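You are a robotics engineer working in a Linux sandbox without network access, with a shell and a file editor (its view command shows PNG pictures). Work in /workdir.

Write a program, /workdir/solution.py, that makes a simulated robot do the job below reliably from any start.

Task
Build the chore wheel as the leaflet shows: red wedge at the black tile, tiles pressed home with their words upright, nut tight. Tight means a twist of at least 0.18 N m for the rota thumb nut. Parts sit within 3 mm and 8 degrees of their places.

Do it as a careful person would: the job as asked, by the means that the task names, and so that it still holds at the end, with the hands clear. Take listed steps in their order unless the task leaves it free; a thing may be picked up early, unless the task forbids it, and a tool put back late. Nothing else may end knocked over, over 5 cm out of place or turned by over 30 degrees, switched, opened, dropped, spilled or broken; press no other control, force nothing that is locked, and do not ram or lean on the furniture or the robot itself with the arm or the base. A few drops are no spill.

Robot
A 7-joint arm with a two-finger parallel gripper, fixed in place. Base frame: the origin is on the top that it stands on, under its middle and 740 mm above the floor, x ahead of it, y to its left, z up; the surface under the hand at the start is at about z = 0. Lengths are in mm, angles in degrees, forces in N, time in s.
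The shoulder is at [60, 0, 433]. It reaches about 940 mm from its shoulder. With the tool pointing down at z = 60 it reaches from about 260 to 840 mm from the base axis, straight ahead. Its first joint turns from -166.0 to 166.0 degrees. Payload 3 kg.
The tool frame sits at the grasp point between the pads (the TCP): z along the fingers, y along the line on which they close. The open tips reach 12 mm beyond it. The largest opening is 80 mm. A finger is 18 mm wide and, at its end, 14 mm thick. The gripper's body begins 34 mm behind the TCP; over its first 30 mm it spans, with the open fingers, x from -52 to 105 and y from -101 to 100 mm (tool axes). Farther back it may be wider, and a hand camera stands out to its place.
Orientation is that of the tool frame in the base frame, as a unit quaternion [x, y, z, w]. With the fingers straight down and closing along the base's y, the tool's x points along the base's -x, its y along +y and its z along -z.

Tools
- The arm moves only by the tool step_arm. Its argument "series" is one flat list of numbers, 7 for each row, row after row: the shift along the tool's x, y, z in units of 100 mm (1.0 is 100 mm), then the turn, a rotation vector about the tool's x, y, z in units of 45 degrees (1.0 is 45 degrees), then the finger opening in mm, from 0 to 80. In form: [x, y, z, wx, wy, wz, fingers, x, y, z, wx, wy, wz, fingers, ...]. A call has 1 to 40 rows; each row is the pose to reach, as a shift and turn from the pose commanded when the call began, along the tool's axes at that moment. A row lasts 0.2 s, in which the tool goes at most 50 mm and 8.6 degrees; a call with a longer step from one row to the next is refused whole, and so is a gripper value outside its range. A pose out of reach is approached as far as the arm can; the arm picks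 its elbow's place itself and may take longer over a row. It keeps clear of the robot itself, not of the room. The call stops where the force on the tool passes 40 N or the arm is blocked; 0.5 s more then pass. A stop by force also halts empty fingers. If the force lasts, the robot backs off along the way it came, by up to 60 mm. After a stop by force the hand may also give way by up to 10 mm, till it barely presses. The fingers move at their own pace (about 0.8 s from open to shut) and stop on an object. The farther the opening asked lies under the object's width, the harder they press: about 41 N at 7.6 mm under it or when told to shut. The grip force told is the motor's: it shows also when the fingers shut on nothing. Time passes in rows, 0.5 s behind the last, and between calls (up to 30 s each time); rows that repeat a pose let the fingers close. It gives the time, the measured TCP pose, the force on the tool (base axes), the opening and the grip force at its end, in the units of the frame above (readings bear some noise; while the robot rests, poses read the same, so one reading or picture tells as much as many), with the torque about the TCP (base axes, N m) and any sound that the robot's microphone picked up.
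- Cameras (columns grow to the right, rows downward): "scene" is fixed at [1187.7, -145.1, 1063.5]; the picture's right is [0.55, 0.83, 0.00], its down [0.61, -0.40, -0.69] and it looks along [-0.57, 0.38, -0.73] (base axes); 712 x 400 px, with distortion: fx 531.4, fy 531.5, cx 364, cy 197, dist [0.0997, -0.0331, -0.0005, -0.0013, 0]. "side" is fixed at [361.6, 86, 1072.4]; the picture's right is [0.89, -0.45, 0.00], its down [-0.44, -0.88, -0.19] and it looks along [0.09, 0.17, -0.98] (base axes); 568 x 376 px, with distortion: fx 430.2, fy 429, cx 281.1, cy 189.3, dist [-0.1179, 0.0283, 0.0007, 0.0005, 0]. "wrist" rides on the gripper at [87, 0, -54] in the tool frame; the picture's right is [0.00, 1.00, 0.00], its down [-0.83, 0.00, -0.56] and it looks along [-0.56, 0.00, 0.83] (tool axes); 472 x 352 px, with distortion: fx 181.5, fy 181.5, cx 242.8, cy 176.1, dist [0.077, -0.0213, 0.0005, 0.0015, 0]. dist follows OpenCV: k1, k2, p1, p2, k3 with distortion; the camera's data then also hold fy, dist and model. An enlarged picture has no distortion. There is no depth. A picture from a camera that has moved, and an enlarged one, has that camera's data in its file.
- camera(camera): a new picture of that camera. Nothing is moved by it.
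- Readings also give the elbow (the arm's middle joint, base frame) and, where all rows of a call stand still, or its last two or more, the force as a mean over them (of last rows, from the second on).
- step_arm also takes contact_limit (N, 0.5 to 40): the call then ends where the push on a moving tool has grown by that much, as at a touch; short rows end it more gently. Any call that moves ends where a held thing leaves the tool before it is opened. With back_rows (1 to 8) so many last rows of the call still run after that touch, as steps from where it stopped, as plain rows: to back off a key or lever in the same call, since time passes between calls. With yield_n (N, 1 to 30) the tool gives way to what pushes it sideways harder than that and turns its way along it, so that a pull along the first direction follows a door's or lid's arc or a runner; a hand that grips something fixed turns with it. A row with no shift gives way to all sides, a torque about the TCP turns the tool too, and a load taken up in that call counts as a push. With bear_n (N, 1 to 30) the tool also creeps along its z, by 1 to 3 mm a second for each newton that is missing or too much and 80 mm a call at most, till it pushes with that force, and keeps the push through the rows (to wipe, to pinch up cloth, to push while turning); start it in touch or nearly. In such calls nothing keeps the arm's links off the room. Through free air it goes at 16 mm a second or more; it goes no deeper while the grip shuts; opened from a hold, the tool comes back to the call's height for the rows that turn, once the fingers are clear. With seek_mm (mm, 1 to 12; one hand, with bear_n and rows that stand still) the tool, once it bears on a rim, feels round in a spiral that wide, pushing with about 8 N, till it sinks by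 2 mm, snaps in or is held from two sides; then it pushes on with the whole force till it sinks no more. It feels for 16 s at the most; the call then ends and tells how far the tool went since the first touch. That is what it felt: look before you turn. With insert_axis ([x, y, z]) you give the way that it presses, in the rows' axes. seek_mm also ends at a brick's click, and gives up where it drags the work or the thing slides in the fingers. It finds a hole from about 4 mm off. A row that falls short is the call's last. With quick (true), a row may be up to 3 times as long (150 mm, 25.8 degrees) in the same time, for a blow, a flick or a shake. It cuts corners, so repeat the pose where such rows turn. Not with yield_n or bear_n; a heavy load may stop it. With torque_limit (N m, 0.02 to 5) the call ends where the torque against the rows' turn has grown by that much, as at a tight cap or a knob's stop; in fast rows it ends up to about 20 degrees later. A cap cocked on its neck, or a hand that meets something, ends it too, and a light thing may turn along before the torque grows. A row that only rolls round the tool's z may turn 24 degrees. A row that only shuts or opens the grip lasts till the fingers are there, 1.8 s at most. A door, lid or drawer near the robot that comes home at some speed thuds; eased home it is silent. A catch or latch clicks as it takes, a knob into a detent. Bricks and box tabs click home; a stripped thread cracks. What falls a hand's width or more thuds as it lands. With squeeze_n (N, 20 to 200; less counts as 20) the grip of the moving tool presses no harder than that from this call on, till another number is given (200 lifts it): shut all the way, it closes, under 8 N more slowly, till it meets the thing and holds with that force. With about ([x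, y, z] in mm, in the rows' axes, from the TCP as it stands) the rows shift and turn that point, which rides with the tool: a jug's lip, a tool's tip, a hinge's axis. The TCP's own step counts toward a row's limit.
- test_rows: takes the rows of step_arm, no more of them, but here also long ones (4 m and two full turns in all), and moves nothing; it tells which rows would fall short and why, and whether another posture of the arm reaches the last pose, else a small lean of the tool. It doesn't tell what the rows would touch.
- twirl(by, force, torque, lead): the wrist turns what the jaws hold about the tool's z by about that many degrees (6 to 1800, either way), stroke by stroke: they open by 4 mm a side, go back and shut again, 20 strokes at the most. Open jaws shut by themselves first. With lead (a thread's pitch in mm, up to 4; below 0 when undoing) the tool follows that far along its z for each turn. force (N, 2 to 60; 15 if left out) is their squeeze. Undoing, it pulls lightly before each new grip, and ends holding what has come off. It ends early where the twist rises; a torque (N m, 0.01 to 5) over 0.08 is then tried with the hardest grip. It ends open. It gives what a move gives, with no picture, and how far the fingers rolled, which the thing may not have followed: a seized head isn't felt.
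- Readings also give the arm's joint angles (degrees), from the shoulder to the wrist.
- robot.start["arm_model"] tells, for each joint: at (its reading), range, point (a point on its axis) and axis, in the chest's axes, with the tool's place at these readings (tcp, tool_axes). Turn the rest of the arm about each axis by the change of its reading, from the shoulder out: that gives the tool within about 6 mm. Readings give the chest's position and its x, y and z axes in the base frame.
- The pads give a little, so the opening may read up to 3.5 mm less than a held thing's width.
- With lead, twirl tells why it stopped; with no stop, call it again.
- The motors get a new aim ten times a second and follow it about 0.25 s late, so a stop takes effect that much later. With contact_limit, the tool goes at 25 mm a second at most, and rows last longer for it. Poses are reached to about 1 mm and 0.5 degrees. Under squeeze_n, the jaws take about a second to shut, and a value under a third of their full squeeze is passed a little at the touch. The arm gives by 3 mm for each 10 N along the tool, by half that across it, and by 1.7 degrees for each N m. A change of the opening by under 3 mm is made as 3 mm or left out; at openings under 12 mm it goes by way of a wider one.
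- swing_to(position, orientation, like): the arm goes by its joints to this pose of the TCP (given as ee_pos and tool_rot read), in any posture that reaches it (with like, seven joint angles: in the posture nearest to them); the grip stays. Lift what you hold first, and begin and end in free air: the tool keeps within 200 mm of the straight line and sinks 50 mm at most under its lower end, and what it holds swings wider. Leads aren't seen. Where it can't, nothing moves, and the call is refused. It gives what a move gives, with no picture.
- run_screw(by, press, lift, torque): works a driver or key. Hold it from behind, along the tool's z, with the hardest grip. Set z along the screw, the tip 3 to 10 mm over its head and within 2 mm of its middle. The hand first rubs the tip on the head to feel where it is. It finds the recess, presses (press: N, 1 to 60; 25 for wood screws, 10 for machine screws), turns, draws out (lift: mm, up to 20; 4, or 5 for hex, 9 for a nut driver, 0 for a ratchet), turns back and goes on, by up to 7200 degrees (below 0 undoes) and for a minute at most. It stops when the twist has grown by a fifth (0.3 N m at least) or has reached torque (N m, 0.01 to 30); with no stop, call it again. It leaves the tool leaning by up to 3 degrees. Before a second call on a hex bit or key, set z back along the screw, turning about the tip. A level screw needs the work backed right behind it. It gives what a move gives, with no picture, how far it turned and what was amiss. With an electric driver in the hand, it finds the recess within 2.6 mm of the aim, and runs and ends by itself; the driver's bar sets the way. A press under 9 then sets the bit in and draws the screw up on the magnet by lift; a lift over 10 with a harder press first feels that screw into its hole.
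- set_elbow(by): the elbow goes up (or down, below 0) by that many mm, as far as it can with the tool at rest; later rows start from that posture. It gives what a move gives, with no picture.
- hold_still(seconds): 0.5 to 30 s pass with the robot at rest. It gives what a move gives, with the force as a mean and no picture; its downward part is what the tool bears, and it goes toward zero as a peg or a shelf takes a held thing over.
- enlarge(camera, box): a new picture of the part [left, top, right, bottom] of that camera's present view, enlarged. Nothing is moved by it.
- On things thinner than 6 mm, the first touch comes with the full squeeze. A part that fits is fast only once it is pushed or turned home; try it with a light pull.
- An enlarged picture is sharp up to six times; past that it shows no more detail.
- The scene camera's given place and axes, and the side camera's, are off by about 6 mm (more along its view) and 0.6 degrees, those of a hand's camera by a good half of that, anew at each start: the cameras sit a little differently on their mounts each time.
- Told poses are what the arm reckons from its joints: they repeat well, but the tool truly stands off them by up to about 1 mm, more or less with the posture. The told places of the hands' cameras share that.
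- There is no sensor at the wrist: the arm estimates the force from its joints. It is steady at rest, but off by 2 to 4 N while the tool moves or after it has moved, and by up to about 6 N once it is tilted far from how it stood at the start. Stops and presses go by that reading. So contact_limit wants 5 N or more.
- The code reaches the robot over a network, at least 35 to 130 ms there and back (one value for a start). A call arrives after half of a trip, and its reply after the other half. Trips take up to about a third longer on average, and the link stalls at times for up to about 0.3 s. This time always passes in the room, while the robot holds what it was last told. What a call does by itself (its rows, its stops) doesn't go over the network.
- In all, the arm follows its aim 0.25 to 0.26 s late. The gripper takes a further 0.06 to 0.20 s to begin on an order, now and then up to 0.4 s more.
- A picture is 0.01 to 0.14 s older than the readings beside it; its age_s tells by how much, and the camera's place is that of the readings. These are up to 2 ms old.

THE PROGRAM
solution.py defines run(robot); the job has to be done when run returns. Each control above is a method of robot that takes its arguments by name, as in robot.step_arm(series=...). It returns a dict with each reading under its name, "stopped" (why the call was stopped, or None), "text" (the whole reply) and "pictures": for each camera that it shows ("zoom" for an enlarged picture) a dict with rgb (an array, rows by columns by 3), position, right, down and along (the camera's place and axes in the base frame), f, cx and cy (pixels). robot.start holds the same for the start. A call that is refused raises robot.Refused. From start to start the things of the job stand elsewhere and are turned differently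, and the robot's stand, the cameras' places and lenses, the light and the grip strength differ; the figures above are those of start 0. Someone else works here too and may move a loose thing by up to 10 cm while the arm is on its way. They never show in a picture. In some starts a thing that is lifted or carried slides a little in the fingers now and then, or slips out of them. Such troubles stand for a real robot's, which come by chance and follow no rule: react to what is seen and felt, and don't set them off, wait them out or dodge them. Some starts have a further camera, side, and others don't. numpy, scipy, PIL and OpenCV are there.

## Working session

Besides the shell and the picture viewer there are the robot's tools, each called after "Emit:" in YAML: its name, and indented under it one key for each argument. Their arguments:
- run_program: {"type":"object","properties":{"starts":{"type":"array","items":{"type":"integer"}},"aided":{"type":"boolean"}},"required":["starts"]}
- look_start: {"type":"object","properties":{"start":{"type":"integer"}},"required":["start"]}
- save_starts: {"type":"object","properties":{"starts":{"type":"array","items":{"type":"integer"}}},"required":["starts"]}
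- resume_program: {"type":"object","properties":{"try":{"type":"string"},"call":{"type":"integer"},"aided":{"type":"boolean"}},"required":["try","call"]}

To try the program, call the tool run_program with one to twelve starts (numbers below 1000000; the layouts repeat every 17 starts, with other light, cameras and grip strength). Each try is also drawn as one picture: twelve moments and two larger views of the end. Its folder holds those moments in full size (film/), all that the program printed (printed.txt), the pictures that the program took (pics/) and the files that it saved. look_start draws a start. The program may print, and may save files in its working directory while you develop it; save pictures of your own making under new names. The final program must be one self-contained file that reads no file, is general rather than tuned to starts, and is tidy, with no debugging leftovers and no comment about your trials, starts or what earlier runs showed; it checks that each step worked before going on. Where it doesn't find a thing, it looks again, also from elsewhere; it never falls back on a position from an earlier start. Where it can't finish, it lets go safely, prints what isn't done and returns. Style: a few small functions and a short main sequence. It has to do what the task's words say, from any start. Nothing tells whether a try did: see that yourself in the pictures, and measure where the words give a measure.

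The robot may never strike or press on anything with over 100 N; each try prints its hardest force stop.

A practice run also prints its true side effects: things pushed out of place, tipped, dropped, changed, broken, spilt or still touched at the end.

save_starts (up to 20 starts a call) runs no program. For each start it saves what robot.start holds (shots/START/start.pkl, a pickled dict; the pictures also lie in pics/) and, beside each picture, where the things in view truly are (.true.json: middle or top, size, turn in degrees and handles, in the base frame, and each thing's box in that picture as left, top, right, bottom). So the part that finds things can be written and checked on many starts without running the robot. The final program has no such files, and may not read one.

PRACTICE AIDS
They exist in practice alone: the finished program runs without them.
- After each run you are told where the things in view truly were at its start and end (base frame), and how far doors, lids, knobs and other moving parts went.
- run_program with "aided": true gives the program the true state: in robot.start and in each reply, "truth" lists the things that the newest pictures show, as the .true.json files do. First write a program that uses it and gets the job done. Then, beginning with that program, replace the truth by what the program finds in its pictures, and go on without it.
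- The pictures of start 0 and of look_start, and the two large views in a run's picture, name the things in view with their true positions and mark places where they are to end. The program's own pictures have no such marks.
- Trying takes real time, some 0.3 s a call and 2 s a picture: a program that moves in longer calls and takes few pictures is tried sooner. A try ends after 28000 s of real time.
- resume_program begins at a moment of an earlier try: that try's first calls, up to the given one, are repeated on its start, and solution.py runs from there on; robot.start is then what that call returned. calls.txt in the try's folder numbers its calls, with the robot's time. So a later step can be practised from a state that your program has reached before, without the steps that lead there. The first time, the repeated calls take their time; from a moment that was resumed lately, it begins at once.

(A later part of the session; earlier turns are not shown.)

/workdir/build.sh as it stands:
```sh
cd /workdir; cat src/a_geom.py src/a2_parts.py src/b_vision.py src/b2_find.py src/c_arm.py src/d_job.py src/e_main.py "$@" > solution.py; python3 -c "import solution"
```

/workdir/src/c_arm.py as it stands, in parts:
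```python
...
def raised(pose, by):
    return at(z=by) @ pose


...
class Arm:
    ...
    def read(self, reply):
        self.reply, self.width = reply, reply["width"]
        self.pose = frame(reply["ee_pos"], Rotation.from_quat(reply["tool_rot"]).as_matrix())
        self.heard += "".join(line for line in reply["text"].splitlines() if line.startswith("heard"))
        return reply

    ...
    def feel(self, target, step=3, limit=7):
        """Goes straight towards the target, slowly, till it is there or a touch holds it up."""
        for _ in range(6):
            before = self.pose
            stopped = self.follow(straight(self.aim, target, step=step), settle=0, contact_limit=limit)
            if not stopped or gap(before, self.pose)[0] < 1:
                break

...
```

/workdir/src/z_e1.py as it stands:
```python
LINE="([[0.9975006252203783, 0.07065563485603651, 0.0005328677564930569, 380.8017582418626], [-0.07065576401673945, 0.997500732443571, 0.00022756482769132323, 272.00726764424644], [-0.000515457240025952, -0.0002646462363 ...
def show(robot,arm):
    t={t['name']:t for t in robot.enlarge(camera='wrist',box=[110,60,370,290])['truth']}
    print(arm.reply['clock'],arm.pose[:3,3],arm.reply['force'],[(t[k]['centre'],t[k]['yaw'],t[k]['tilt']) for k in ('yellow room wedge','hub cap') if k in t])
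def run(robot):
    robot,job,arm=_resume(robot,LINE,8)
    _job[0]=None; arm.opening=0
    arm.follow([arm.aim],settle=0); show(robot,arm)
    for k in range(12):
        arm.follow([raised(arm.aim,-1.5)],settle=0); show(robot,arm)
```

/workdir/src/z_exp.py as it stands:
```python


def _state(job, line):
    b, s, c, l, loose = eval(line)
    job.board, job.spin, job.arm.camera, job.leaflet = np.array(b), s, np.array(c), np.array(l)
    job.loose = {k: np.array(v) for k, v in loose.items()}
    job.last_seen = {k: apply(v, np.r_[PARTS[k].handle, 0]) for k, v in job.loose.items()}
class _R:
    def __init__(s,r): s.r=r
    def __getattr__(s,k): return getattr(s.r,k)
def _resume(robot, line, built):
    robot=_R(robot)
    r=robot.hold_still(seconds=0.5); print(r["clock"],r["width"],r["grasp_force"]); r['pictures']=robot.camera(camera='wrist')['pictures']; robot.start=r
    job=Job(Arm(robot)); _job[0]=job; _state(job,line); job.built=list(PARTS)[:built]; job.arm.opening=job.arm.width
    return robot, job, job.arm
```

```bash
cd /workdir && cat src/b_vision.py src/b2_find.py; cat brief.sh part.sh v.py; ls runs
```

```text
# ---------------------------------------------------------------- pictures

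def project(picture, points):
    """Pixels of points given in the camera's axes; far off the picture for those out of its sight."""
    x, y = (points[..., k] / np.maximum(points[..., 2], 1e-3) for k in (0, 1))
    square = x * x + y * y
    k1, k2, p1, p2, k3 = picture.get("dist", np.zeros(5))
    gain = 1 + k1 * square + k2 * square ** 2 + k3 * square ** 3
    u = x * gain + 2 * p1 * x * y + p2 * (square + 2 * x * x)
    v = y * gain + 2 * p2 * x * y + p1 * (square + 2 * y * y)
    pixels = np.stack([picture["f"] * u + picture["cx"], picture.get("fy", picture["f"]) * v + picture["cy"]], -1)
    return np.where((square < 2.9)[..., None], pixels, 3000 * np.sign(np.stack([x, y], -1)))


def sample(image, pixels):
    return cv2.remap(image, pixels.astype(np.float32), None, cv2.INTER_LINEAR, borderMode=cv2.BORDER_REPLICATE)


class View:
    """A picture with its camera, and the hand (a shape and its pose) where that is in the way."""

    def __init__(self, picture, hand=()):
        self.picture, self.rgb, self.hand = picture, picture["rgb"], list(hand)
        self.pose = frame(picture["position"], np.array([picture[k] for k in ("right", "down", "along")]).T)
        smooth = cv2.GaussianBlur(16 * np.sqrt(self.rgb.astype(np.float32) + 4), (0, 0), 1)
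        self.slopes = [cv2.Sobel(smooth, cv2.CV_32F, k, 1 - k) / 8 for k in (1, 0)]
        self.grain = np.median(norm(self.slopes[0], axis=2))

    def pixels(self, points, pose=np.eye(4)):
        return project(self.picture, apply(inv(self.pose) @ pose, points))

    def shows(self, pixels, border=4):
        return ((pixels > border) & (pixels < np.array(self.rgb.shape[1::-1]) - 1 - border)).all(-1)

    def outline(self, shape, pose, blockers):
        """The shape's edge points that are in sight, and the way across each edge in the picture."""
        eye = inv(pose) @ self.pose[:, 3]
        points, directions = shape.edges_seen_from(eye[:3])
        pixels = self.pixels(points, pose)
        seen = self.shows(pixels)
        for other, place in list(blockers) + self.hand:
            local = inv(place) @ pose
            seen[seen] = ~other.hides(apply(local, points[seen]), (local @ eye)[:3], 0.3)
        along = (self.pixels(points + 0.1 * directions, pose) - pixels)[seen]
        return points[seen], along[:, ::-1] * [1, -1] / (norm(along, axis=1)[:, None] + 1e-9)

    def edges_across(self, pixels, across, half):
        """On lines across the pixels: how clear an edge lies at each step (0 to 1), and just where."""
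        steps = np.arange(-half - 1, half + 2)
        probes = pixels[:, None] + steps[:, None] * across[:, None]
        along = (across[:, ::-1] * [1, -1])[:, None]
        slope = sum(sample(self.slopes[k], probes + side * along) * across[:, k, None, None].astype(np.float32)
                    for k in (0, 1) for side in (-2.5, 0, 2.5)) / 3
        strength = norm(slope, axis=2)
        sharp = norm(slope - 0.8 * ndimage.median_filter(slope, (1, 11, 1)), axis=2)[:, 1:-1]
        before, middle, after = strength[:, :-2], strength[:, 1:-1], strength[:, 2:]
        merit = (middle >= before) * (middle > after) * sharp ** 2 / (sharp ** 2 + (2.5 * self.grain + 0.5) ** 2)
        return merit, steps[1:-1] + (0.5 * (before - after) / (before - 2 * middle + after - 1e-9)).clip(-0.5, 0.5)


def best_change(merit, slope, values, spreads, share, sharpest):
    """The change of the values that moves most edge points onto edges: a swarm search."""
    chance, half = np.random.default_rng(0), merit.shape[1] // 2
    rows = np.arange(len(merit)) * merit.shape[1]
    kept = np.zeros((1, len(values)))
    for stage, blur in enumerate(np.geomspace(max(half / 7, 1.5), max(sharpest, 1), 5)):
        hill = -0.5 * (np.arange(-int(2 * blur), int(2 * blur) + 1)[None] / blur) ** 2
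        eased = ndimage.grey_dilation(merit, structure=0.6 * hill).ravel()
        jitter = chance.normal(size=(1500, len(values))) * spreads * share * 0.45 ** stage
        tried = np.vstack([kept, kept[np.arange(1500) % len(kept)] + jitter])
        steps = (tried.astype(np.float32) @ slope.T.astype(np.float32) + (half + 0.5)).astype(int)
        score = 60 * eased[rows + steps.clip(0, 2 * half)].mean(1) - 0.5 * (((values + tried) / spreads) ** 2).sum(1)
        kept = tried[np.argsort(-score)[:50]]
    return kept[0]


def least_squares_change(merit, offsets, slope, values, spreads, weight):
    """The change that fits the nearest edges best; offsets and slope count in standard errors."""
    change = np.zeros(len(values))
    for _ in range(5):
        trust = merit * np.exp(-0.5 * ((offsets - (slope @ change)[:, None]) / 2.5) ** 2)
        nearest = np.arange(len(merit)), trust.argmax(1)
        pull = slope.T * trust[nearest] * weight / len(merit)
        change = np.linalg.solve(pull @ slope + np.diag(spreads ** -2), pull @ offsets[nearest] - values / spreads ** 2)
    return change, trust[nearest].mean()


def fit(views, shape, poses_for, spreads, blockers=(), shares=(1, 0.3, 0, 0)):
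    """The values that lay the shape's edges on those of the pictures, and how well they lie (0 to 1).

    poses_for gives the shape's pose in each view; spreads say how far each value may stray from 0.
    """
    spreads = np.asarray(spreads, float)
    values, support = np.zeros(len(spreads)), 0
    for share in shares:
        nudged = [poses_for(values + nudge) for nudge in 1e-3 * np.eye(len(values))]
        lines, slopes, errors = [], [], []
        for k, (view, pose) in enumerate(zip(views, poses_for(values))):
            points, across = view.outline(shape, pose, blockers)
            if len(points) > 10:
                pixels = view.pixels(points, pose)
                lines.append((view, pixels, across))
                slopes.append([((view.pixels(points, poses[k]) - pixels) * across).sum(1) * 1e3 for poses in nudged])
                scale = view.picture["f"] / norm(apply(pose, points) - view.pose[:3, 3], axis=1)
                errors.append(np.hypot(0.15 * scale, 0.45))
        if not lines:
            return values, 0
        slope, error = np.hstack(slopes).T, np.concatenate(errors)[:, None]
        half = int(min(2.5 * share * np.percentile(norm(slope * spreads, axis=1), 95) + 7, 80))
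        merit, offsets = map(np.vstack, zip(*(view.edges_across(*line, half) for view, *line in lines)))
        if share:
            values = values + best_change(merit, slope, values, spreads, share, 1.5 * error.mean())
        else:
            change, support = least_squares_change(merit, offsets / error, slope / error, values, spreads, 25 * len(lines))
            values = values + change
    return values, support


def refine(views, shape, guess, spreads, pivot=None, blockers=(), **options):
    """The shape's pose near the guess; it may shift along and turn about the pivot's axes."""
    pivot = guess if pivot is None else pivot

    def moved(six):
        return pivot @ twist(six) @ inv(pivot) @ guess

    six, support = fit(views, shape, lambda six: [moved(six)] * len(views), spreads, blockers, **options)
    return moved(six), support


# ---------------------------------------------------------------- finding things

def flattened(view, plane, half, step):
    """The picture laid on the plane, half pixels to each side: columns along its x, rows along its y."""
    ticks = np.arange(-half, half + 1) * step
    points = apply(plane, np.stack(np.meshgrid(ticks, ticks, [0]), -1)[:, :, 0])
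    pixels = view.pixels(points)
    seen = view.shows(pixels, 1)
    seen[seen] = ~STAND.hides(points[seen], view.pose[:3, 3], 0)
    return np.float32(sample(view.rgb, pixels)), np.float32(seen)


def edge_field(rgb):
    """For each pixel the way across its edge, as a vector at twice that angle; long at clear edges."""
    smooth = cv2.GaussianBlur(16 * np.sqrt(rgb + 4), (0, 0), 1)
    x, y = (cv2.Sobel(smooth, cv2.CV_32F, k, 1 - k) / 8 for k in (1, 0))
    field = np.stack([(x * x - y * y).sum(2), 2 * (x * y).sum(2)], -1)
    return field / ((x * x + y * y).sum(2, keepdims=True) + 8)


def tinted(rgb, colour):
    hue, stray, least, most = colour
    hsv = cv2.cvtColor(rgb, cv2.COLOR_RGB2HSV)
    glare = (hsv[..., 2] > 235) & (hsv[..., 1] < least)
    return np.float32(glare | (abs(wrap(hsv[..., 0] - hue)) <= stray) & (hsv[..., 1] >= least) & (hsv[..., 1] <= most))


def lettering(word, height, step):
    """The white word as it stands on a tile's face."""
    ink = cv2.putText(np.zeros((120, 400), np.uint8), word, (10, 90), cv2.FONT_HERSHEY_SIMPLEX, 3, 255, 14)
    x, y, width, depth = cv2.boundingRect(ink)
    ticks = [np.arange(-round(size / step), round(size / step) + 1) * step for size in (25, 9.5)]
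    pixels = np.stack(np.meshgrid(*ticks), -1) * [width / 43, -depth / height] + [x + width / 2, y + depth / 2]
    return sample(cv2.GaussianBlur(np.float32(ink), (0, 0), 3.5 * step), pixels)


def stencils(look, step):
    """The edges of a thing's face, and its area, as filters for a flattened picture."""
    edges = look.shape.edges
    x, y, _, along_x, along_y = edges[(abs(edges[:, 2] - look.face) < 0.5) & (abs(edges[:, 5]) < 0.1), :5].T
    half = int(abs(np.r_[x, y]).max() / step) + 1
    pixels = np.int32(np.round(np.c_[x, y] / step)) + half
    rim, area = np.zeros((2 * half + 1, 2 * half + 1, 2), np.float32), np.zeros((2 * half + 1,) * 2, np.float32)
    np.add.at(rim, tuple(pixels.T[::-1]), np.c_[along_y ** 2 - along_x ** 2, -2 * along_x * along_y] / len(x))
    cv2.fillConvexPoly(area, cv2.convexHull(pixels), 1)
    return rim, area / area.sum()


def matched(image, stencil, method=cv2.TM_CCORR):
    rows, columns = (size // 2 for size in stencil.shape[:2])
    return cv2.matchTemplate(cv2.copyMakeBorder(image, rows, rows, columns, columns, cv2.BORDER_CONSTANT), stencil, method)


def likeness(rgb, look, step):
    """How well the colour, and the word if there is one, fit with the thing at each pixel (0 to 1)."""
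    score = (matched(tinted(rgb, look.colour), stencils(look, step)[1]) / 0.45).clip(0, 1)
    if look.word:
        strokes = (image - cv2.GaussianBlur(image, (0, 0), 3 / step) for image in (rgb.min(2), lettering(*look.word, step)))
        score *= matched(*strokes, cv2.TM_CCOEFF_NORMED).clip(0)
    return score


def likeness_at(view, look, pose):
    rgb, _ = flattened(view, pose @ at(z=look.face), int(abs(look.corners()[:, :2]).max()) + 4, 1)
    middle = len(rgb) // 2
    return likeness(rgb, look, 1)[middle - 3:middle + 4, middle - 3:middle + 4].max()


def sightings(view, look, middle, reach, step):
    """Scores and poses, the best first, of what may be the thing, upright near the middle and on its level."""
    half, rim, found = int(reach / step), stencils(look, step)[0], []
    flat, seen = flattened(view, at(*middle[:2], middle[2] + look.face), half, step)
    for yaw in np.arange(0, look.period or 1, 3 if look is BOARD else 5):
        turn = cv2.getRotationMatrix2D((half, half), float(yaw), 1)
        rgb, inside = (cv2.warpAffine(image, turn, seen.shape) for image in (flat, seen))
        score = 1 if look.word else matched(edge_field(rgb) * cv2.erode(inside, None, iterations=2)[..., None], rim)
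        score = score * likeness(rgb, look, step) * inside
        peaks = np.argwhere((score == ndimage.maximum_filter(score, 9)) & (score > 0.6 * score.max() + 0.02))
        found += [(score[y, x], at(*middle, yaw) @ at((x - half) * step, (y - half) * step)) for y, x in peaks]
    kept = []
    for score, pose in sorted(found, key=lambda pair: -pair[0])[:200]:
        if len(kept) < 4 and all(gap(pose, other)[0] > 20 for _, other in kept):
            kept.append((score, pose))
    return kept
# brief.sh rundir : the main events
grep -v -E '^  |^OVERLOOK' runs/$1/printed.txt | sed 's/array//; s/np.float[0-9]*//g' | cut -c1-${3:-130} | head -${2:-70}
# part.sh rundir from-pattern [lines] [width]
sed -n "/$2/,\$p" runs/$1/printed.txt | grep -v -E 'let_go|grip<|^    pick|feel<pick|see_board<|see_wheel<|find_board' | sed 's/<fit_in//; s/<bring//; s/stopped in row//; s/; the commanded pose is now the measured one//; s/array//; s/np.float[0-9]*//g' | cut -c1-${4:-150} | head -${3:-60}
# v.py run n[:view] ...   draws recorded fits
from lib import *
import sys
run=sys.argv[1]; run=int(run) if run.isdigit() else run; ims=[]
for a in sys.argv[2:]:
    n,*k=a.split(':'); d=loadfit(run,int(n))
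    for v in ([d['views'][int(k[0])]] if k else d['views']):
        im=draw(v,d['shape'],d['result'][0],d['blockers'],gain=1.4); cv2.putText(im,a,(5,20),0,.7,(255,255,0),2); ims.append(im)
sheet(ims)
006_start4
009_start4
010_start2
011_start2
012_start2
013_start2
014_start0
015_start0
016_start0
017_start0
018_start17
018_start18
018_start19
018_start20
018_start21
018_start22
018_start23
018_start24
018_start25
018_start29
018_start32
018_start33
019_start17
019_start21
019_start22
019_start23
019_start25
019_start26
019_start27
019_start28
019_start30
019_start31
019_start32
019_start33
020_start34
020_start46
021_start46
022_start46
023_start46
024_start46
025_start46
026_start46
027_start46
028_start46
029_start36
029_start38
029_start49
029_start50
030_start36
```

Emit:
resume_program:
  try: "029_start36"
  call: 275
  aided: true

```text
start 36: the program ran to its end; ended at 420 s after 28 calls; force stops 0; side effects: rota hub cap is still touched; picture: runs/031_start36/film.png
truly, at the start (base frame, mm): rota board middle [383.0, 291.0, 41.0], turned -4.0 degrees; nylon spacer middle [174.0, 244.0, 9.0], turned -177.0 degrees; rota disc middle [100.0, 368.0, 23.0], turned 3.0 degrees; hub cap middle [38.0, 238.0, 17.0], turned -177.0 degrees; red room wedge middle [632.0, 234.0, 17.0], turned 1.0 degrees; yellow room wedge middle [629.0, 395.0, 17.0], turned 1.0 degrees; blue room wedge middle [631.0, 314.0, 17.0], turned 1.0 degrees; rota thumb nut middle [106.0, 241.0, 12.0], turned -177.0 degrees; black bins tile middle [742.0, 230.0, 13.0], turned 91.0 degrees; green floors tile middle [739.0, 402.0, 13.0], turned 91.0 degrees; purple bath tile middle [741.0, 316.0, 13.0], turned 91.0 degrees
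truly, at the end (base frame, mm): rota board middle [383.0, 292.0, 41.0], turned -4.0 degrees; nylon spacer middle [381.0, 272.0, 23.0], turned 104.0 degrees; rota disc middle [381.0, 272.0, 47.0], turned -4.0 degrees; hub cap middle [381.0, 272.0, 58.0], turned 119.0 degrees; red room wedge middle [383.0, 312.0, 46.0], turned -4.0 degrees; yellow room wedge middle [414.0, 250.0, 46.0], turned -124.0 degrees; blue room wedge middle [345.0, 254.0, 46.0], turned 116.0 degrees; rota thumb nut middle [106.0, 241.0, 12.0], turned -177.0 degrees; black bins tile middle [388.0, 368.0, 27.0], turned -4.0 degrees; green floors tile middle [470.0, 195.0, 27.0], turned -4.0 degrees; purple bath tile middle [283.0, 208.0, 27.0], turned -4.0 degrees; grey disc tray middle [102.0, 323.0, 6.0], turned 3.0 degrees; grey piece tray middle [671.0, 315.0, 6.0], turned 1.0 degrees; chore wheel leaflet middle [446.0, 587.0, 133.0], turned 2.0 degrees; blue network plug middle [718.0, 496.0, 7.0], turned -157.0 degrees; blue network plug middle [758.0, 496.0, 7.0], turned 29.0 degrees
408.7 42.3 34.8
409.5 [380.6 271.8  90.7] [0.5, -1.3, -1.1] [([414.0, 250.0, 46.0], -124.0, 0), ([381.0, 272.0, 73.0], 119.0, 0)]
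410.4 [380.5 271.8  89.4] [-0.9, -1.4, -0.9] [([414.0, 250.0, 46.0], -124.0, 0), ([380.0, 272.0, 72.0], 119.0, 0)]
411.3 [380.4 272.1  88.3] [-0.7, -1.6, 0.8] [([414.0, 250.0, 46.0], -124.0, 0), ([381.0, 272.0, 70.0], 119.0, 0)]
412.1 [380.6 272.   87. ] [-1.1, -1.7, 2.4] [([414.0, 250.0, 46.0], -124.0, 0), ([381.0, 272.0, 69.0], 119.0, 0)]
413.0 [380.9 272.5  85.8] [-1.1, -1.9, 3.2] [([414.0, 250.0, 46.0], -124.0, 0), ([381.0, 272.0, 68.0], 119.0, 0)]
413.9 [381.  272.1  84.6] [-1.0, -0.4, 3.2] [([414.0, 250.0, 46.0], -124.0, 0), ([381.0, 272.0, 67.0], 119.0, 0)]
414.8 [381.6 272.1  82.6] [-1.9, -1.1, 3.0] [([414.0, 250.0, 46.0], -124.0, 0), ([382.0, 272.0, 64.0], 119.0, 0)]
415.6 [381.1 272.1  81.4] [-0.5, -0.5, 2.4] [([414.0, 250.0, 46.0], -124.0, 0), ([381.0, 272.0, 63.0], 119.0, 0)]
416.5 [381.2 271.7  79.4] [-1.1, -0.7, 1.4] [([414.0, 250.0, 46.0], -124.0, 0), ([381.0, 272.0, 61.0], 119.0, 0)]
417.4 [381.1 271.9  77.7] [0.3, -0.9, 1.1] [([414.0, 250.0, 46.0], -124.0, 0), ([381.0, 272.0, 60.0], 119.0, 0)]
418.3 [381.4 272.1  76.4] [-0.6, -0.1, 0.7] [([414.0, 250.0, 46.0], -124.0, 0), ([381.0, 272.0, 59.0], 119.0, 0)]
419.1 [381.4 272.2  76.2] [-0.1, -1.8, 4.2] [([414.0, 250.0, 46.0], -124.0, 0), ([381.0, 272.0, 58.0], 119.0, 0)]
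420.0 [381.4 272.2  76.2] [-1.5, -1.0, 11.5] [([414.0, 250.0, 46.0], -124.0, 0), ([381.0, 272.0, 58.0], 119.0, 0)]
```

```bash
cd /workdir && sed -n 268,284p runs/029_start36/calls.txt | cut -c1-260; sh part.sh 029_start36 "GRASP cap" 40 200; cat runs/030_start36/printed.txt | cut -c1-200 | head
```

```text
268 399.6 s enlarge
269 399.8 s enlarge
270 399.9 s enlarge
271 402.3 s step_arm
272 403.7 s step_arm
273 405.1 s step_arm
274 407.5 s step_arm
275 407.6 s enlarge
276 408.9 s step_arm
277 410.4 s step_arm
278 412.1 s step_arm
279 412.8 s step_arm
280 414.4 s step_arm
281 415.8 s step_arm
282 415.9 s enlarge
283 416.0 s enlarge
284 422.9 s step_arm
GRASP cap yaw 90 lean 40 43 [239.7   95.3   33.96  89.46] t 378.6
  [106] recognise<pick [-0.03 -0.3   0.93 -0.    0.    0.33] 0.98
SEEN cap (([ 37.84, 238.36,   3.86]), (-0.2), (0.0), (1.0))
  [107] pick [-0.1  -0.05 -0.49 -0.03  0.05  0.07] 0.95
  [110] see_held [ 0.28  0.76 -0.17  0.05  0.16  0.07] 0.92
  [111] see_held [ 0.34  0.76 -0.21 -0.04  0.17  0.17] 0.92
    go [ -0.15  -0.17  25.32   0.16   0.04 -60.25] F [1.0, -1.8, -0.2] w 42.3 j [134, 43, 76, -19] t 402.3 
    go [ -0.15  -0.17  25.22   0.16   0.04 -60.25] F [1.1, -1.9, 0.0] w 42.3 j [134, 43, 76, -19] t 403.7 
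    go [ -0.34  -0.36  25.01  -0.39  -0.11 -59.82] F [1.0, -1.5, -0.3] w 42.3 j [134, 42, 76, -19] t 405.1 
    feel<sink [ -0.78  -0.08  14.51  -0.39  -0.11 -59.82] F [0.5, -1.4, -0.9] w 42.3 j [135, 43, 76, -20] t 407.5 
  [114] see_held<insert [ 0.09 -0.01  0.06  0.01 -0.41 -0.01] 0.85
  [115] see_held<insert [ 0.12 -0.02  0.08  0.05 -0.55 -0.12] 0.86
    feel<sink [ -0.15   0.39   4.43   0.17  -0.34 -59.86] F [1.0, 0.2, 2.5] w 42.3 j [136, 44, 75, -20] t 408.9 
    feel<sink [  0.14  -0.12  -2.27  -0.02  -0.16 -59.85] F [-1.0, -3.8, 4.7] w 41.8 j [136, 44, 75, -20] t 410.4 
  [118] sits<is_home [ 1.6   0.72 -0.66  1.76 -4.83 -1.17] 0.92
SEATED cap spin 4.3 t 415.8
    feel<straighten_wheel [381.9 308.7  58.7] F [0.0, -2.1, 0.0] w 26.1 j [146, 74, 24, -99] t 427.5 
    straighten_wheel [385.  308.3  58.6] F [1.2, -2.5, 0.1] w 12.5 j [145, 75, 25, -95] t 430.8 
GRASP nut yaw 75 lean 33 30 [248.33  79.27  27.54  77.93] t 435.9
  [123] recognise<pick [-1.36 -0.66 -0.78  0.01 -0.01 -1.01] 0.82
SEEN nut (([105.2 , 239.24,   8.74]), (1.5), (12.1), (1.0))
  [124] pick [0.15 0.11 0.4  0.01 0.01 0.26] 0.64
    feel<put_down [101.55  52.75 -46.38   0.03  -0.27 -76.17] F [-0.6, -2.9, 0.1] w 28.7 j [137, 62, 77, 0] t 459.4  8: touch
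    feel<put_down [101.74  52.86 -47.08   0.03  -0.27 -76.17] F [-1.4, -1.9, 0.7] w 28.7 j [137, 62, 78, 0] t 460.8  4: touch
GRASP nut yaw 120 lean 0 30 [533.18  36.98  33.49  40.92] t 465.7
  [125] recognise<pick<screw_on [ 0.1   2.97 -0.83  0.   -0.01  1.93] 0.78
SEEN nut (([488.89, 321.14,  16.66]), (-77.1), (0.1), (1.0))
  [126] pick<screw_on [-0.15 -0.23  0.22 -0.03 -0.04  0.  ] 0.76
  [129] see_held<screw_on [-0.59 -0.03  0.26  0.05  0.09  0.  ] 0.77
  [130] see_held<screw_on [-1.66 -0.1   0.98  0.54 -0.57 -0.86] 0.78
    go [ -0.04  -1.55  14.66   0.61   0.09 -74.75] F [-0.1, -1.4, -0.4] w 29.3 j [135, 76, 27, -55] t 485.7 
    go [ -0.14  -1.55  14.66   0.61   0.09 -74.75] F [0.0, -1.4, -0.3] w 29.3 j [135, 76, 27, -55] t 487.0 
    go [ -0.45  -1.37  14.16   0.35   0.38 -75.15] F [-0.2, -1.0, -0.8] w 29.3 j [135, 76, 28, -55] t 488.4 
    feel<sink [ -0.58  -0.98   9.46   0.35   0.38 -75.15] F [1.5, -1.5, 0.2] w 29.3 j [136, 77, 28, -56] t 490.4  7: touch
    feel<sink [  0.02  -1.05   9.26   0.35   0.38 -75.15] F [1.1, -2.2, 0.8] w 29.3 j [136, 77, 28, -56] t 491.7  3: touch
    twirl<run_down<screw_on [381.9 271.9  91.5] F [0.4, -1.4, 1.8] w 45.5 j [122, 90, 44, 93] t 558.2 fingers rolled: 1050.0 | strokes: 7
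    twirl<run_down<screw_on [381.9 272.5  88.5] F [1.2, -1.0, 0.9] w 45.5 j [122, 90, 46, 93] t 622.3 fingers rolled: 900.0 | strokes: 6
    twirl<run_down<screw_on [381.7 272.7  86.7] F [1.2, 0.0, 0.8] w 45.8 j [122, 90, 46, 35] t 660.0 fingers rolled: 312.0 | strokes: 4 | stopped: the twist at the wrist rose to the torque asked for
    unwind<run_down<screw_on [381.9 272.5 164.7] F [0.1, -1.3, 1.1] w 45.8 j [-4, 3, 15, -2] t 666.2 
  [135] sits<is_home [-0.33 -0.36 -0.28 -1.78  0.49 -2.73] 0.71
sunk [([428.0, 251.0, 52.0], -110.0, 0), ([382.0, 272.0, 58.0], 106.0, 1), ([383.0, 272.0, 47.0], 0.0, 0)]
[381.  271.8  73.8] [-0.9, -3.6, 4.5]
open [([428.0, 251.0, 52.0], -110.0, 0), ([382.0, 272.0, 58.0], 106.0, 1), ([383.0, 272.0, 47.0], 0.0, 0)]
up4 [([428.0, 251.0, 52.0], -110.0, 0), ([382.0, 272.0, 58.0], 106.0, 1), ([383.0, 272.0, 47.0], 0.0, 0)]
up [([428.0, 251.0, 52.0], -110.0, 0), ([382.0, 272.0, 58.0], 106.0, 1), ([383.0, 272.0, 47.0], 0.0, 0)]
up [([428.0, 251.0, 52.0], -110.0, 0), ([382.0, 272.0, 58.0], 106.0, 1), ([383.0, 272.0, 47.0], 0.0, 0)]
up [([428.0, 251.0, 52.0], -110.0, 0), ([382.0, 272.0, 58.0], 106.0, 1), ([383.0, 272.0, 47.0], 0.0, 0)]
```

```bash
cd /workdir && python3 - <<'E'
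s=open('src/z_e1.py').read()
i=s.index('def run(robot):')
s=s[:i]+'''def run(robot):
    robot,job,arm=_resume(robot,LINE,8)
    _job[0]=None; arm.opening=0
    show(robot,arm)
    arm.feel(raised(arm.pose,-10.5),4,12); show(robot,arm)
    arm.feel(raised(arm.pose,-7.4),1.5,9); show(robot,arm); print(arm.reply['text'])
    arm.feel(raised(arm.pose,-3),1.5,9); show(robot,arm); print(arm.reply['text'])
'''
open('src/z_e1.py','w').write(s)
E
sh build.sh src/z_log.py src/z_exp.py src/z_e1.py; ls runs/029_start36; ls runs/029_start36/film | head -20
```

```text
calls.txt
film
film.png
fit001.pkl
fit002.pkl
fit003.pkl
fit004.pkl
fit005.pkl
fit006.pkl
fit007.pkl
fit008.pkl
fit009.pkl
fit010.pkl
fit011.pkl
fit012.pkl
fit013.pkl
fit014.pkl
fit015.pkl
fit016.pkl
fit017.pkl
fit018.pkl
fit019.pkl
fit020.pkl
fit021.pkl
fit022.pkl
fit023.pkl
fit024.pkl
fit025.pkl
fit026.pkl
fit027.pkl
fit028.pkl
fit029.pkl
fit030.pkl
fit031.pkl
fit032.pkl
fit033.pkl
fit034.pkl
fit035.pkl
fit036.pkl
fit037.pkl
fit038.pkl
fit039.pkl
fit040.pkl
fit041.pkl
fit042.pkl
fit043.pkl
fit044.pkl
fit045.pkl
fit046.pkl
fit047.pkl
fit048.pkl
fit049.pkl
fit050.pkl
fit051.pkl
fit052.pkl
fit053.pkl
fit054.pkl
fit055.pkl
fit056.pkl
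fit057.pkl
fit058.pkl
fit059.pkl
fit060.pkl
fit061.pkl
fit062.pkl
fit063.pkl
fit064.pkl
fit065.pkl
fit066.pkl
fit067.pkl
fit068.pkl
fit069.pkl
fit070.pkl
fit071.pkl
fit072.pkl
fit073.pkl
fit074.pkl
fit075.pkl
fit076.pkl
fit077.pkl
fit078.pkl
fit079.pkl
fit080.pkl
fit081.pkl
fit082.pkl
fit083.pkl
fit084.pkl
fit085.pkl
fit086.pkl
fit087.pkl
fit088.pkl
fit089.pkl
fit090.pkl
fit091.pkl
fit092.pkl
fit093.pkl
fit094.pkl
fit095.pkl
fit096.pkl
fit097.pkl
fit098.pkl
fit099.pkl
fit100.pkl
fit101.pkl
fit102.pkl
fit103.pkl
fit104.pkl
fit105.pkl
fit106.pkl
fit107.pkl
fit108.pkl
fit109.pkl
fit110.pkl
fit111.pkl
fit112.pkl
fit113.pkl
fit114.pkl
fit115.pkl
fit116.pkl
fit117.pkl
fit118.pkl
fit119.pkl
fit120.pkl
fit121.pkl
fit122.pkl
fit123.pkl
fit124.pkl
fit125.pkl
fit126.pkl
fit127.pkl
fit128.pkl
fit129.pkl
fit130.pkl
fit131.pkl
fit132.pkl
fit133.pkl
fit134.pkl
fit135.pkl
fit136.pkl
fit137.pkl
fit138.pkl
fit139.pkl
fit140.pkl
fit141.pkl
fit142.pkl
fit143.pkl
fit144.pkl
fit145.pkl
fit146.pkl
fit147.pkl
fit148.pkl
fit149.pkl
fit150.pkl
fit151.pkl
fit152.pkl
fit153.pkl
fit154.pkl
fit155.pkl
fit156.pkl
fit157.pkl
fit158.pkl
fit159.pkl
fit160.pkl
fit161.pkl
fit162.pkl
fit163.pkl
fit164.pkl
fit165.pkl
fit166.pkl
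fit167.pkl
fit168.pkl
fit169.pkl
fit170.pkl
fit171.pkl
fit172.pkl
fit173.pkl
fit174.pkl
fit175.pkl
fit176.pkl
fit177.pkl
fit178.pkl
fit179.pkl
fit180.pkl
fit181.pkl
fit182.pkl
fit183.pkl
fit184.pkl
fit185.pkl
fit186.pkl
fit187.pkl
fit188.pkl
fit189.pkl
fit190.pkl
fit191.pkl
fit192.pkl
fit193.pkl
fit194.pkl
fit195.pkl
fit196.pkl
fit197.pkl
fit198.pkl
fit199.pkl
fit200.pkl
fit201.pkl
fit202.pkl
fit203.pkl
fit204.pkl
fit205.pkl
fit206.pkl
fit207.pkl
fit208.pkl
fit209.pkl
fit210.pkl
fit211.pkl
fit212.pkl
fit213.pkl
fit214.pkl
fit215.pkl
fit216.pkl
fit217.pkl
fit218.pkl
fit219.pkl
fit220.pkl
fit221.pkl
fit222.pkl
fit223.pkl
fit224.pkl
fit225.pkl
fit226.pkl
fit227.pkl
fit228.pkl
fit229.pkl
fit230.pkl
fit231.pkl
fit232.pkl
fit233.pkl
pics
printed.txt
solution.py
state.txt
00_0s.png
01_37s.png
02_66s.png
03_115s.png
04_148s.png
05_215s.png
06_275s.png
07_391s.png
08_486s.png
09_777s.png
10_933s.png
11_1077s.png
```

Emit:
resume_program:
  try: "029_start36"
  call: 275
  aided: true

```text
start 36: the program ran to its end; ended at 415 s after 10 calls; force stops 0; side effects: rota hub cap is still touched; picture: runs/032_start36/film.png
truly, at the start (base frame, mm): rota board middle [383.0, 291.0, 41.0], turned -4.0 degrees; nylon spacer middle [174.0, 244.0, 9.0], turned -177.0 degrees; rota disc middle [100.0, 368.0, 23.0], turned 3.0 degrees; hub cap middle [38.0, 238.0, 17.0], turned -177.0 degrees; red room wedge middle [632.0, 234.0, 17.0], turned 1.0 degrees; yellow room wedge middle [629.0, 395.0, 17.0], turned 1.0 degrees; blue room wedge middle [631.0, 314.0, 17.0], turned 1.0 degrees; rota thumb nut middle [106.0, 241.0, 12.0], turned -177.0 degrees; black bins tile middle [742.0, 230.0, 13.0], turned 91.0 degrees; green floors tile middle [739.0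, 402.0, 13.0], turned 91.0 degrees; purple bath tile middle [741.0, 316.0, 13.0], turned 91.0 degrees
truly, at the end (base frame, mm): rota board middle [383.0, 292.0, 41.0], turned -4.0 degrees; rota disc middle [381.0, 272.0, 47.0], turned -4.0 degrees; hub cap middle [381.0, 271.0, 58.0], turned 119.0 degrees; red room wedge middle [384.0, 312.0, 46.0], turned -4.0 degrees; yellow room wedge middle [414.0, 250.0, 46.0], turned -124.0 degrees; blue room wedge middle [345.0, 254.0, 46.0], turned 116.0 degrees; rota thumb nut middle [106.0, 241.0, 12.0], turned -177.0 degrees; black bins tile middle [388.0, 368.0, 27.0], turned -4.0 degrees; green floors tile middle [470.0, 195.0, 27.0], turned -4.0 degrees; purple bath tile middle [283.0, 208.0, 27.0], turned -4.0 degrees; grey disc tray middle [102.0, 323.0, 6.0], turned 3.0 degrees; grey piece tray middle [671.0, 315.0, 6.0], turned 1.0 degrees; chore wheel leaflet middle [446.0, 587.0, 133.0], turned 2.0 degrees; blue network plug middle [718.0, 496.0, 7.0], turned -157.0 degrees; blue network plug middle [758.0, 496.0, 7.0], turned 29.0 degrees
408.7 42.3 35.2
408.7 [380.5 272.   90.7] [0.4, -1.3, -0.9] [([414.0, 250.0, 46.0], -124.0, 0), ([381.0, 272.0, 73.0], 119.0, 0)]
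410.0 [381.6 272.   81.3] [0.8, -1.2, 3.7] [([414.0, 250.0, 46.0], -124.0, 0), ([382.0, 272.0, 63.0], 119.0, 0)]
413.3 [381.8 271.8  77.8] [0.3, -1.4, 1.1] [([414.0, 250.0, 46.0], -124.0, 0), ([382.0, 272.0, 60.0], 119.0, 0)]
clock: 413.3
ee_pos: [381.8, 271.8, 77.8]
tool_rot: [-0.213, 0.916, -0.079, -0.332]
force: [0.3, -1.4, 1.1]
wrist_torque: [0.2, 0.17, -0.08]
width: 42.3
grasp_force: 35.1
joint angles: [-97.5, -55.0, 135.8, 115.4, 44.3, 75.3, -20.0]
elbow: [155.1, 283.0, 566.1]
joints allow a turn about the tool's z of: [150.0, -200.0]
chest position: [-0.2, 0.1, 433.1]
chest axes: [[1.0, 0.0, 0.0], [0.0, 1.0, 0.0], [0.0, 0.0, 1.0]]
stopped in row 3: the force on the tool changed by as much as was asked; the commanded pose now lies on the row's line, as far along as the tool got
414.4 [381.2 271.6  76.2] [-1.4, -1.9, 5.3] [([414.0, 250.0, 46.0], -124.0, 0), ([381.0, 271.0, 58.0], 119.0, 0)]
clock: 414.4
ee_pos: [381.2, 271.6, 76.2]
tool_rot: [-0.214, 0.915, -0.079, -0.333]
force: [-1.4, -1.9, 5.3]
wrist_torque: [0.26, 0.18, -0.02]
width: 42.3
grasp_force: 34.9
joint angles: [-97.6, -55.2, 135.9, 115.4, 44.5, 75.2, -20.2]
elbow: [154.9, 282.9, 565.2]
joints allow a turn about the tool's z of: [150.0, -200.0]
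chest position: [-0.2, 0.1, 433.1]
chest axes: [[1.0, 0.0, 0.0001], [0.0, 1.0, 0.0], [-0.0001, 0.0, 1.0]]
```

```bash
cd /workdir && for s in 36 38 49 50; do echo == $s; grep -E 'twirl<' runs/029_start$s/printed.txt | sed 's/fingers rolled/roll/; s/stopped: the twist at the wrist rose to the torque asked for/ROSE/; s/twirl<//; s/ j \[[^]]*\]//; s/strokes/s/' | cut -c1-130 | head -12; done
```

```text
== 36
    run_down<screw_on [381.9 271.9  91.5] F [0.4, -1.4, 1.8] w 45.5 t 558.2 roll: 1050.0 | s: 7
    run_down<screw_on [381.9 272.5  88.5] F [1.2, -1.0, 0.9] w 45.5 t 622.3 roll: 900.0 | s: 6
    run_down<screw_on [381.7 272.7  86.7] F [1.2, 0.0, 0.8] w 45.8 t 660.0 roll: 312.0 | s: 4 | ROSE
    tighten [382.1 272.6  86.6] F [-0.3, -0.4, 1.0] w 45.8 t 687.4 roll: 21.0 | s: 2 | ROSE
    tighten [382.1 272.   86.6] F [-0.7, 1.0, -0.3] w 44.7 t 700.3 roll: 60.0 | s: 1
    tighten [381.9 272.6  87.3] F [-0.3, -0.3, 2.4] w 44.9 t 736.9 roll: 1.0 | s: 2 | ROSE
    tighten [382.2 272.2  87.1] F [0.9, 0.0, 1.5] w 45.5 t 758.1 roll: 60.0 | s: 3
    tighten [382.6 272.9  86.6] F [-0.7, -1.2, -1.8] w 45.2 t 794.5 roll: 1.0 | s: 2 | ROSE
    tighten [383.8 272.2  86.5] F [-0.4, -1.0, 1.1] w 45.8 t 813.6 roll: 16.0 | s: 2 | ROSE
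    tighten [381.8 272.5  86.8] F [-0.8, 1.4, 1.8] w 44.9 t 857.2 roll: 1.0 | s: 2 | ROSE
    tighten [381.9 272.4  86.6] F [-0.3, -2.0, 1.3] w 46.1 t 876.4 roll: 18.0 | s: 2 | ROSE
    tighten [382.  272.3  86.3] F [1.4, -1.1, 1.0] w 45.8 t 932.7 roll: 57.0 | s: 4 | ROSE
== 38
    run_down<screw_on [390.6 288.4  88.6] F [-0.6, 1.5, -0.8] w 45.4 t 621.8 roll: 1050.0 | s: 7
    run_down<screw_on [390.8 288.7  85.7] F [-0.4, 0.8, -0.3] w 45.9 t 681.3 roll: 672.0 | s: 6 | ROSE
    tighten [391.4 288.8  87.4] F [-0.5, 2.2, -0.9] w 45.1 t 705.8 roll: 23.0 | s: 2 | ROSE
    tighten [391.2 288.6  87.1] F [-0.6, 0.4, -1.3] w 46.2 t 724.0 roll: 16.0 | s: 2 | ROSE
    tighten [391.8 288.8  87. ] F [-1.8, 0.6, -0.8] w 45.1 t 771.3 roll: 48.0 | s: 2 | ROSE
    tighten [391.3 288.3  87. ] F [-1.9, 1.9, -1.4] w 45.9 t 789.5 roll: 17.0 | s: 2 | ROSE
    tighten [391.2 289.1  87.8] F [-0.5, 1.6, -0.5] w 45.1 t 833.7 roll: 1.0 | s: 2 | ROSE
    tighten [391.4 288.9  87.6] F [-1.2, 1.0, -0.2] w 45.9 t 851.8 roll: 2.0 | s: 2 | ROSE
    tighten [391.6 289.5  87.5] F [-0.4, 0.8, 0.2] w 45.4 t 895.4 roll: 0.0 | s: 2 | ROSE
    tighten [392.  289.   87.1] F [0.1, 1.3, 0.0] w 45.9 t 913.6 roll: 1.0 | s: 2 | ROSE
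    tighten [390.7 288.6  87.1] F [0.5, 1.4, -0.9] w 45.1 t 952.5 roll: 60.0 | s: 1
    tighten [390.4 289.   86.8] F [-0.4, 1.8, -0.1] w 45.1 t 988.2 roll: 60.0 | s: 1
== 49
    run_down<screw_on [ 190.9 -403.2   88.6] F [-1.4, -0.2, 0.1] w 45.8 t 609.0 roll: 1050.0 | s: 7
    run_down<screw_on [ 190.6 -402.4   84.5] F [-2.9, 0.8, -0.5] w 46.5 t 673.9 roll: 900.0 | s: 6
    run_down<screw_on [ 192.5 -400.8   83.9] F [-0.2, -0.8, -1.1] w 45.8 t 711.6 roll: 209.0 | s: 4 | ROSE
    tighten [ 191.9 -400.4   86.9] F [-1.0, -0.1, 0.4] w 45.8 t 736.0 roll: 11.0 | s: 2 | ROSE
    tighten [ 191.5 -399.7   86.6] F [-0.6, -0.4, -0.5] w 45.8 t 754.3 roll: 2.0 | s: 2 | ROSE
    tighten [ 191.5 -400.2   86.8] F [-3.2, -1.3, 0.1] w 45.8 t 799.3 roll: 2.0 | s: 2 | ROSE
    tighten [ 191.7 -400.4   86.4] F [-0.6, -1.8, -0.7] w 45.8 t 818.5 roll: 17.0 | s: 2 | ROSE
    tighten [ 191.4 -400.    86.8] F [-1.6, 0.6, 2.3] w 45.8 t 863.5 roll: 11.0 | s: 2 | ROSE
    tighten [ 191.2 -399.5   86.7] F [0.4, 0.2, 1.0] w 45.8 t 882.5 roll: 17.0 | s: 2 | ROSE
    tighten [ 190.8 -400.5   87.2] F [-2.2, -0.4, -0.2] w 46.2 t 927.2 roll: 1.0 | s: 2 | ROSE
    tighten [ 190.6 -401.    86.8] F [0.2, -0.8, 0.6] w 45.8 t 946.1 roll: 12.0 | s: 2 | ROSE
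    tighten [ 191.2 -400.    87.4] F [-1.3, -0.3, -1.0] w 45.5 t 994.2 roll: 60.0 | s: 2
== 50
    run_down<screw_on [ 293.9 -246.4   93.5] F [0.6, 0.3, 0.0] w 44.7 t 736.4 stops so far: 1, the hardest at 40 N | roll: 1060.0 
    run_down<screw_on [ 292.2 -247.4   90.5] F [2.2, 0.1, -2.2] w 44.7 t 803.9 stops so far: 1, the hardest at 40 N | roll: 800.0 
    tighten [ 292.2 -248.    87. ] F [1.8, -1.3, -1.2] w 46.1 t 837.7 stops so far: 1, the hardest at 40 N | roll: 23.0 | s: 2 | R
    tighten [ 291.7 -248.1   86.5] F [1.5, -0.7, -1.0] w 46.1 t 856.8 stops so far: 1, the hardest at 40 N | roll: 17.0 | s: 2 | R
    tighten [ 292.3 -247.7   87.5] F [0.7, -1.4, -2.0] w 46.1 t 902.2 stops so far: 1, the hardest at 40 N | roll: 23.0 | s: 2 | R
    tighten [ 291.6 -248.1   87.2] F [1.1, -1.6, -1.8] w 45.8 t 920.8 stops so far: 1, the hardest at 40 N | roll: 17.0 | s: 2 | R
    tighten [ 291.7 -246.7   87.2] F [-0.6, -1.8, -2.2] w 45.5 t 964.6 stops so far: 1, the hardest at 40 N | roll: 2.0 | s: 2 | R
    tighten [ 291.7 -246.4   86.9] F [1.6, -2.5, -0.5] w 46.1 t 982.3 stops so far: 1, the hardest at 40 N | roll: 12.0 | s: 2 | R
    tighten [ 292.6 -247.1   86.8] F [2.4, -0.9, -1.5] w 45.2 t 1026.6 stops so far: 1, the hardest at 40 N | roll: 22.0 | s: 2 | 
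    tighten [ 292.1 -247.5   86.6] F [0.9, 0.2, -0.5] w 45.8 t 1045.9 stops so far: 1, the hardest at 40 N | roll: 2.0 | s: 2 | RO
    tighten [ 292.4 -247.1   86.6] F [0.8, 0.2, 0.0] w 44.9 t 1091.6 stops so far: 1, the hardest at 40 N | roll: 23.0 | s: 2 | RO
    tighten [ 291.9 -247.4   87.1] F [-0.1, -0.1, -2.4] w 45.8 t 1112.0 stops so far: 1, the hardest at 40 N | roll: 48.0 | s: 2 |
```

```bash
cd /workdir && sh part.sh 029_start38 "GRASP disc" 34 170; echo; sh part.sh 029_start50 "GRASP disc" 34 170
```

```text
GRASP disc yaw 90 lean 0 28 [364.21  82.38  35.96  93.15] t 212.7
  [57] recognise<pick [-0.25 -0.67 -0.31 -0.01 -0.01 -0.03] 0.91
SEEN disc (([108.07, 360.31,   3.65]), (3.1), (0.0), (1.0))
  [58] pick [-0.04  0.04 -0.16 -0.01  0.01 -0.01] 0.91
  [60] see_held [-0.05 -0.08  0.03 -0.04 -0.05  0.05] 0.81
  [61] see_held [-0.05 -0.08  0.04 -0.04 -0.05  0.05] 0.81
    go [-0.08  0.33 57.3   0.03 -0.04 -0.1 ] F [0.6, 1.0, -0.9] w 28.0 j [138, 64, 25, -94] t 235.4 
    feel<sink [ 0.53  0.42 52.6   0.03 -0.04 -0.1 ] F [-1.2, 1.0, 0.5] w 28.0 j [139, 65, 25, -95] t 237.3  7: touch
    feel<sink [ 0.08 -0.04 48.2  -0.05 -0.29 -0.1 ] F [0.7, -1.4, 1.3] w 28.0 j [140, 66, 24, -95] t 238.7 
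  [63] see_held<insert [ 0.01  0.    0.01  0.01 -0.03  0.  ] 0.8
  [64] see_held<insert [ 0.01  0.    0.02  0.01 -0.03  0.  ] 0.8
    feel<sink [ 0.05  0.19 38.59  0.06 -0.05 -0.1 ] F [0.0, 0.3, 0.6] w 28.0 j [142, 68, 24, -97] t 240.2  4: touch
    feel<sink [ 0.06  0.19 38.49  0.06 -0.05 -0.1 ] F [-0.2, 0.5, 0.8] w 28.0 j [141, 68, 24, -97] t 241.3  3: touch
    feel<sink [-0.05  0.29 38.49  0.06 -0.05 -0.1 ] F [-0.4, 2.1, 0.8] w 28.0 j [141, 68, 24, -97] t 242.5  3: touch
disc - it does not go in
    back_out<recover [ 0.06  0.19 38.49  0.06 -0.05 -0.1 ] F [-0.2, 2.1, -0.4] w 28.0 j [141, 68, 24, -97] t 243.7 
    feel<back_out [-0.29  0.09 70.79  0.06 -0.05 -0.1 ] F [0.3, 1.6, -1.0] w 28.0 j [135, 62, 26, -92] t 245.6 
disc - it found no way there; nothing moved
    back_out<recover [  0.06   0.59 104.29   0.06  -0.05  -0.1 ] F [-0.4, 0.6, -1.0] w 28.0 j [127, 54, 28, -87] t 248.6 
    feel<put_down [-283.21   68.01  -25.81   -0.03    0.04    3.55] F [-0.5, 0.1, 0.9] w 28.0 j [160, 94, 13, -83] t 256.7  12: touch
    feel<put_down [-282.86   67.96  -25.81   -0.11   -0.05    3.46] F [-0.4, -0.6, -0.9] w 28.0 j [159, 93, 14, -83] t 257.9  4: touch
    unwind<recover [108.6 360.4 164.6] F [-2.1, 0.9, 0.9] w 79.8 j [-12, 10, 10, -7] t 269.6 
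OVERLOOK [390.76 290.16   0.  ] True t 275.4
BOARD [391.31 290.29   0.56] -0.49195013153288775 spin 0
OVERLOOK [108.03 360.35   0.  ] True t 281.5
  [66] recognise<survey<find [-2.93 -0.96  1.45  0.    0.   -1.6 ] 0.96
SEEN disc (([108.05, 360.89,   4.45]), (3.4), (0.0), (1.0))
  [67] recognise<survey<find [-0.96 -1.77  0.23 -0.    0.02  0.67] 0.64
  [68] recognise<survey<find [-1.2   0.16  4.11 -7.11  4.82  0.54] 0.8
SEEN nut (([113.  , 234.02,   7.29]), (0.8), (8.6), (1.0))
GRASP disc yaw 90 lean 0 28 [364.07  82.42  36.45  93.4 ] t 281.5
  [69] recognise<pick [ 0.5  -0.17 -0.39 -0.01  0.    0.13] 0.92
SEEN disc (([108.56, 360.75,   4.07]), (3.5), (0.0), (1.0))
  [70] pick [-0.17  0.13 -0.07 -0.01  0.   -0.05] 0.88

GRASP disc yaw -30 lean 0 28 [307.51   5.8   36.1   -3.11] t 228.3
  [59] recognise<pick [ 0.3   0.16 -0.13  0.01  0.01  0.03] 0.89
SEEN disc (([366.14,  31.37,   3.96]), (26.9), (0.0), (1.0))
  [60] pick [ 0.11 -0.05  0.2   0.01  0.05 -0.02] 0.88
  [62] see_held [-0.28  0.12 -0.03 -0.07  0.17  0.09] 0.75
  [63] see_held [-0.31  0.12 -0.03 -0.07  0.19  0.1 ] 0.76
    go [  0.06   0.06  56.83   0.22   0.36 120.03] F [1.8, -1.3, -3.1] w 28.1 j [7, -46, 3, -12] t 250.4 
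    feel<sink [ -0.58   0.08  47.43   0.1    0.29 120.14] F [1.9, -0.6, -0.2] w 28.1 j [3, -48, 2, -10] t 252.6 
  [65] see_held<insert [-0.07 -0.04  0.08 -0.01  0.01  0.02] 0.73
  [66] see_held<insert [-0.08 -0.04  0.1  -0.01  0.02  0.03] 0.73
    feel<sink [ -0.55  -0.03  39.24   0.11   0.3  120.  ] F [1.5, -1.4, -1.3] w 28.1 j [0, -50, 0, -8] t 254.2  4: touch
    feel<sink [ -0.65   0.07  39.04   0.11   0.3  120.12] F [-5.9, 4.6, 22.4] w 28.1 j [0, -50, 0, -8] t 255.2  2: touch
    feel<sink [ -0.65  -0.03  39.04   0.11   0.3  120.12] F [1.7, -2.9, -1.0] w 28.1 j [0, -50, 0, -8] t 256.3  3: touch
disc - it does not go in
    back_out<recover [ -0.71  -0.03  39.04   0.23   0.37 120.  ] F [-0.6, -0.1, -1.8] w 28.1 j [0, -50, 0, -8] t 257.5 
    feel<back_out [ -0.34  -0.53  71.64   0.11   0.3  120.  ] F [1.6, -1.0, -2.1] w 28.1 j [14, -40, 6, -17] t 259.4 
    unwind<recover [ -0.54  -0.67 105.54   0.2    0.    73.6 ] F [0.2, -0.2, -2.5] w 28.1 j [-12, 9, 9, -6] t 263.4 
OVERLOOK [ 293.78 -247.15    0.  ] True t 267.6
OVERLOOK [ 293.5  -257.26   -0.  ] True t 279.1
OVERLOOK [ 493.25 -255.65   -0.  ] True t 286.1
OVERLOOK [ 401.4  -258.24   -0.  ] True t 299.7
OVERLOOK [510.   0.   0.] True t 307.4
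OVERLOOK [428.62 258.11   0.  ] True t 315.7
OVERLOOK [ 428.62 -258.11    0.  ] True t 323.9
OVERLOOK [213.91 422.86   0.  ] True t 333.0
OVERLOOK [ 213.91 -422.86    0.  ] True t 345.1
disc - the board was not found
    back_out<recover [226.45 -59.34 244.79   2.58  28.54  49.15] F [2.8, -1.2, -1.2] w 28.1 j [-27, 9, 80, -7] t 348.2 
    feel<put_down [-278.09   71.71  -23.46    0.25    0.07  117.37] F [-1.0, -1.7, -0.8] w 28.1 j [-2, -6, -17, 13] t 359.5  13: touch
    feel<put_down [-278.83   71.71  -24.16    0.13   -0.    117.37] F [-0.1, -0.5, 0.3] w 28.1 j [-2, -6, -18, 13] t 360.5  2: touch
    feel<put_down [-278.77   71.81  -24.26    0.01   -0.07  117.25] F [0.7, -0.3, -2.5] w 28.1 j [-3, -6, -18, 13] t 361.6  3: touch
    unwind<recover [378.3  32.4 164.5] F [1.1, -0.9, -0.9] w 80.0 j [1, 0, 7, -1] t 369.3 
OVERLOOK [ 293.78 -247.15    0.  ] True t 375.5
BOARD [ 293.32 -247.17    0.07] -90.35112867039123 spin 0
```

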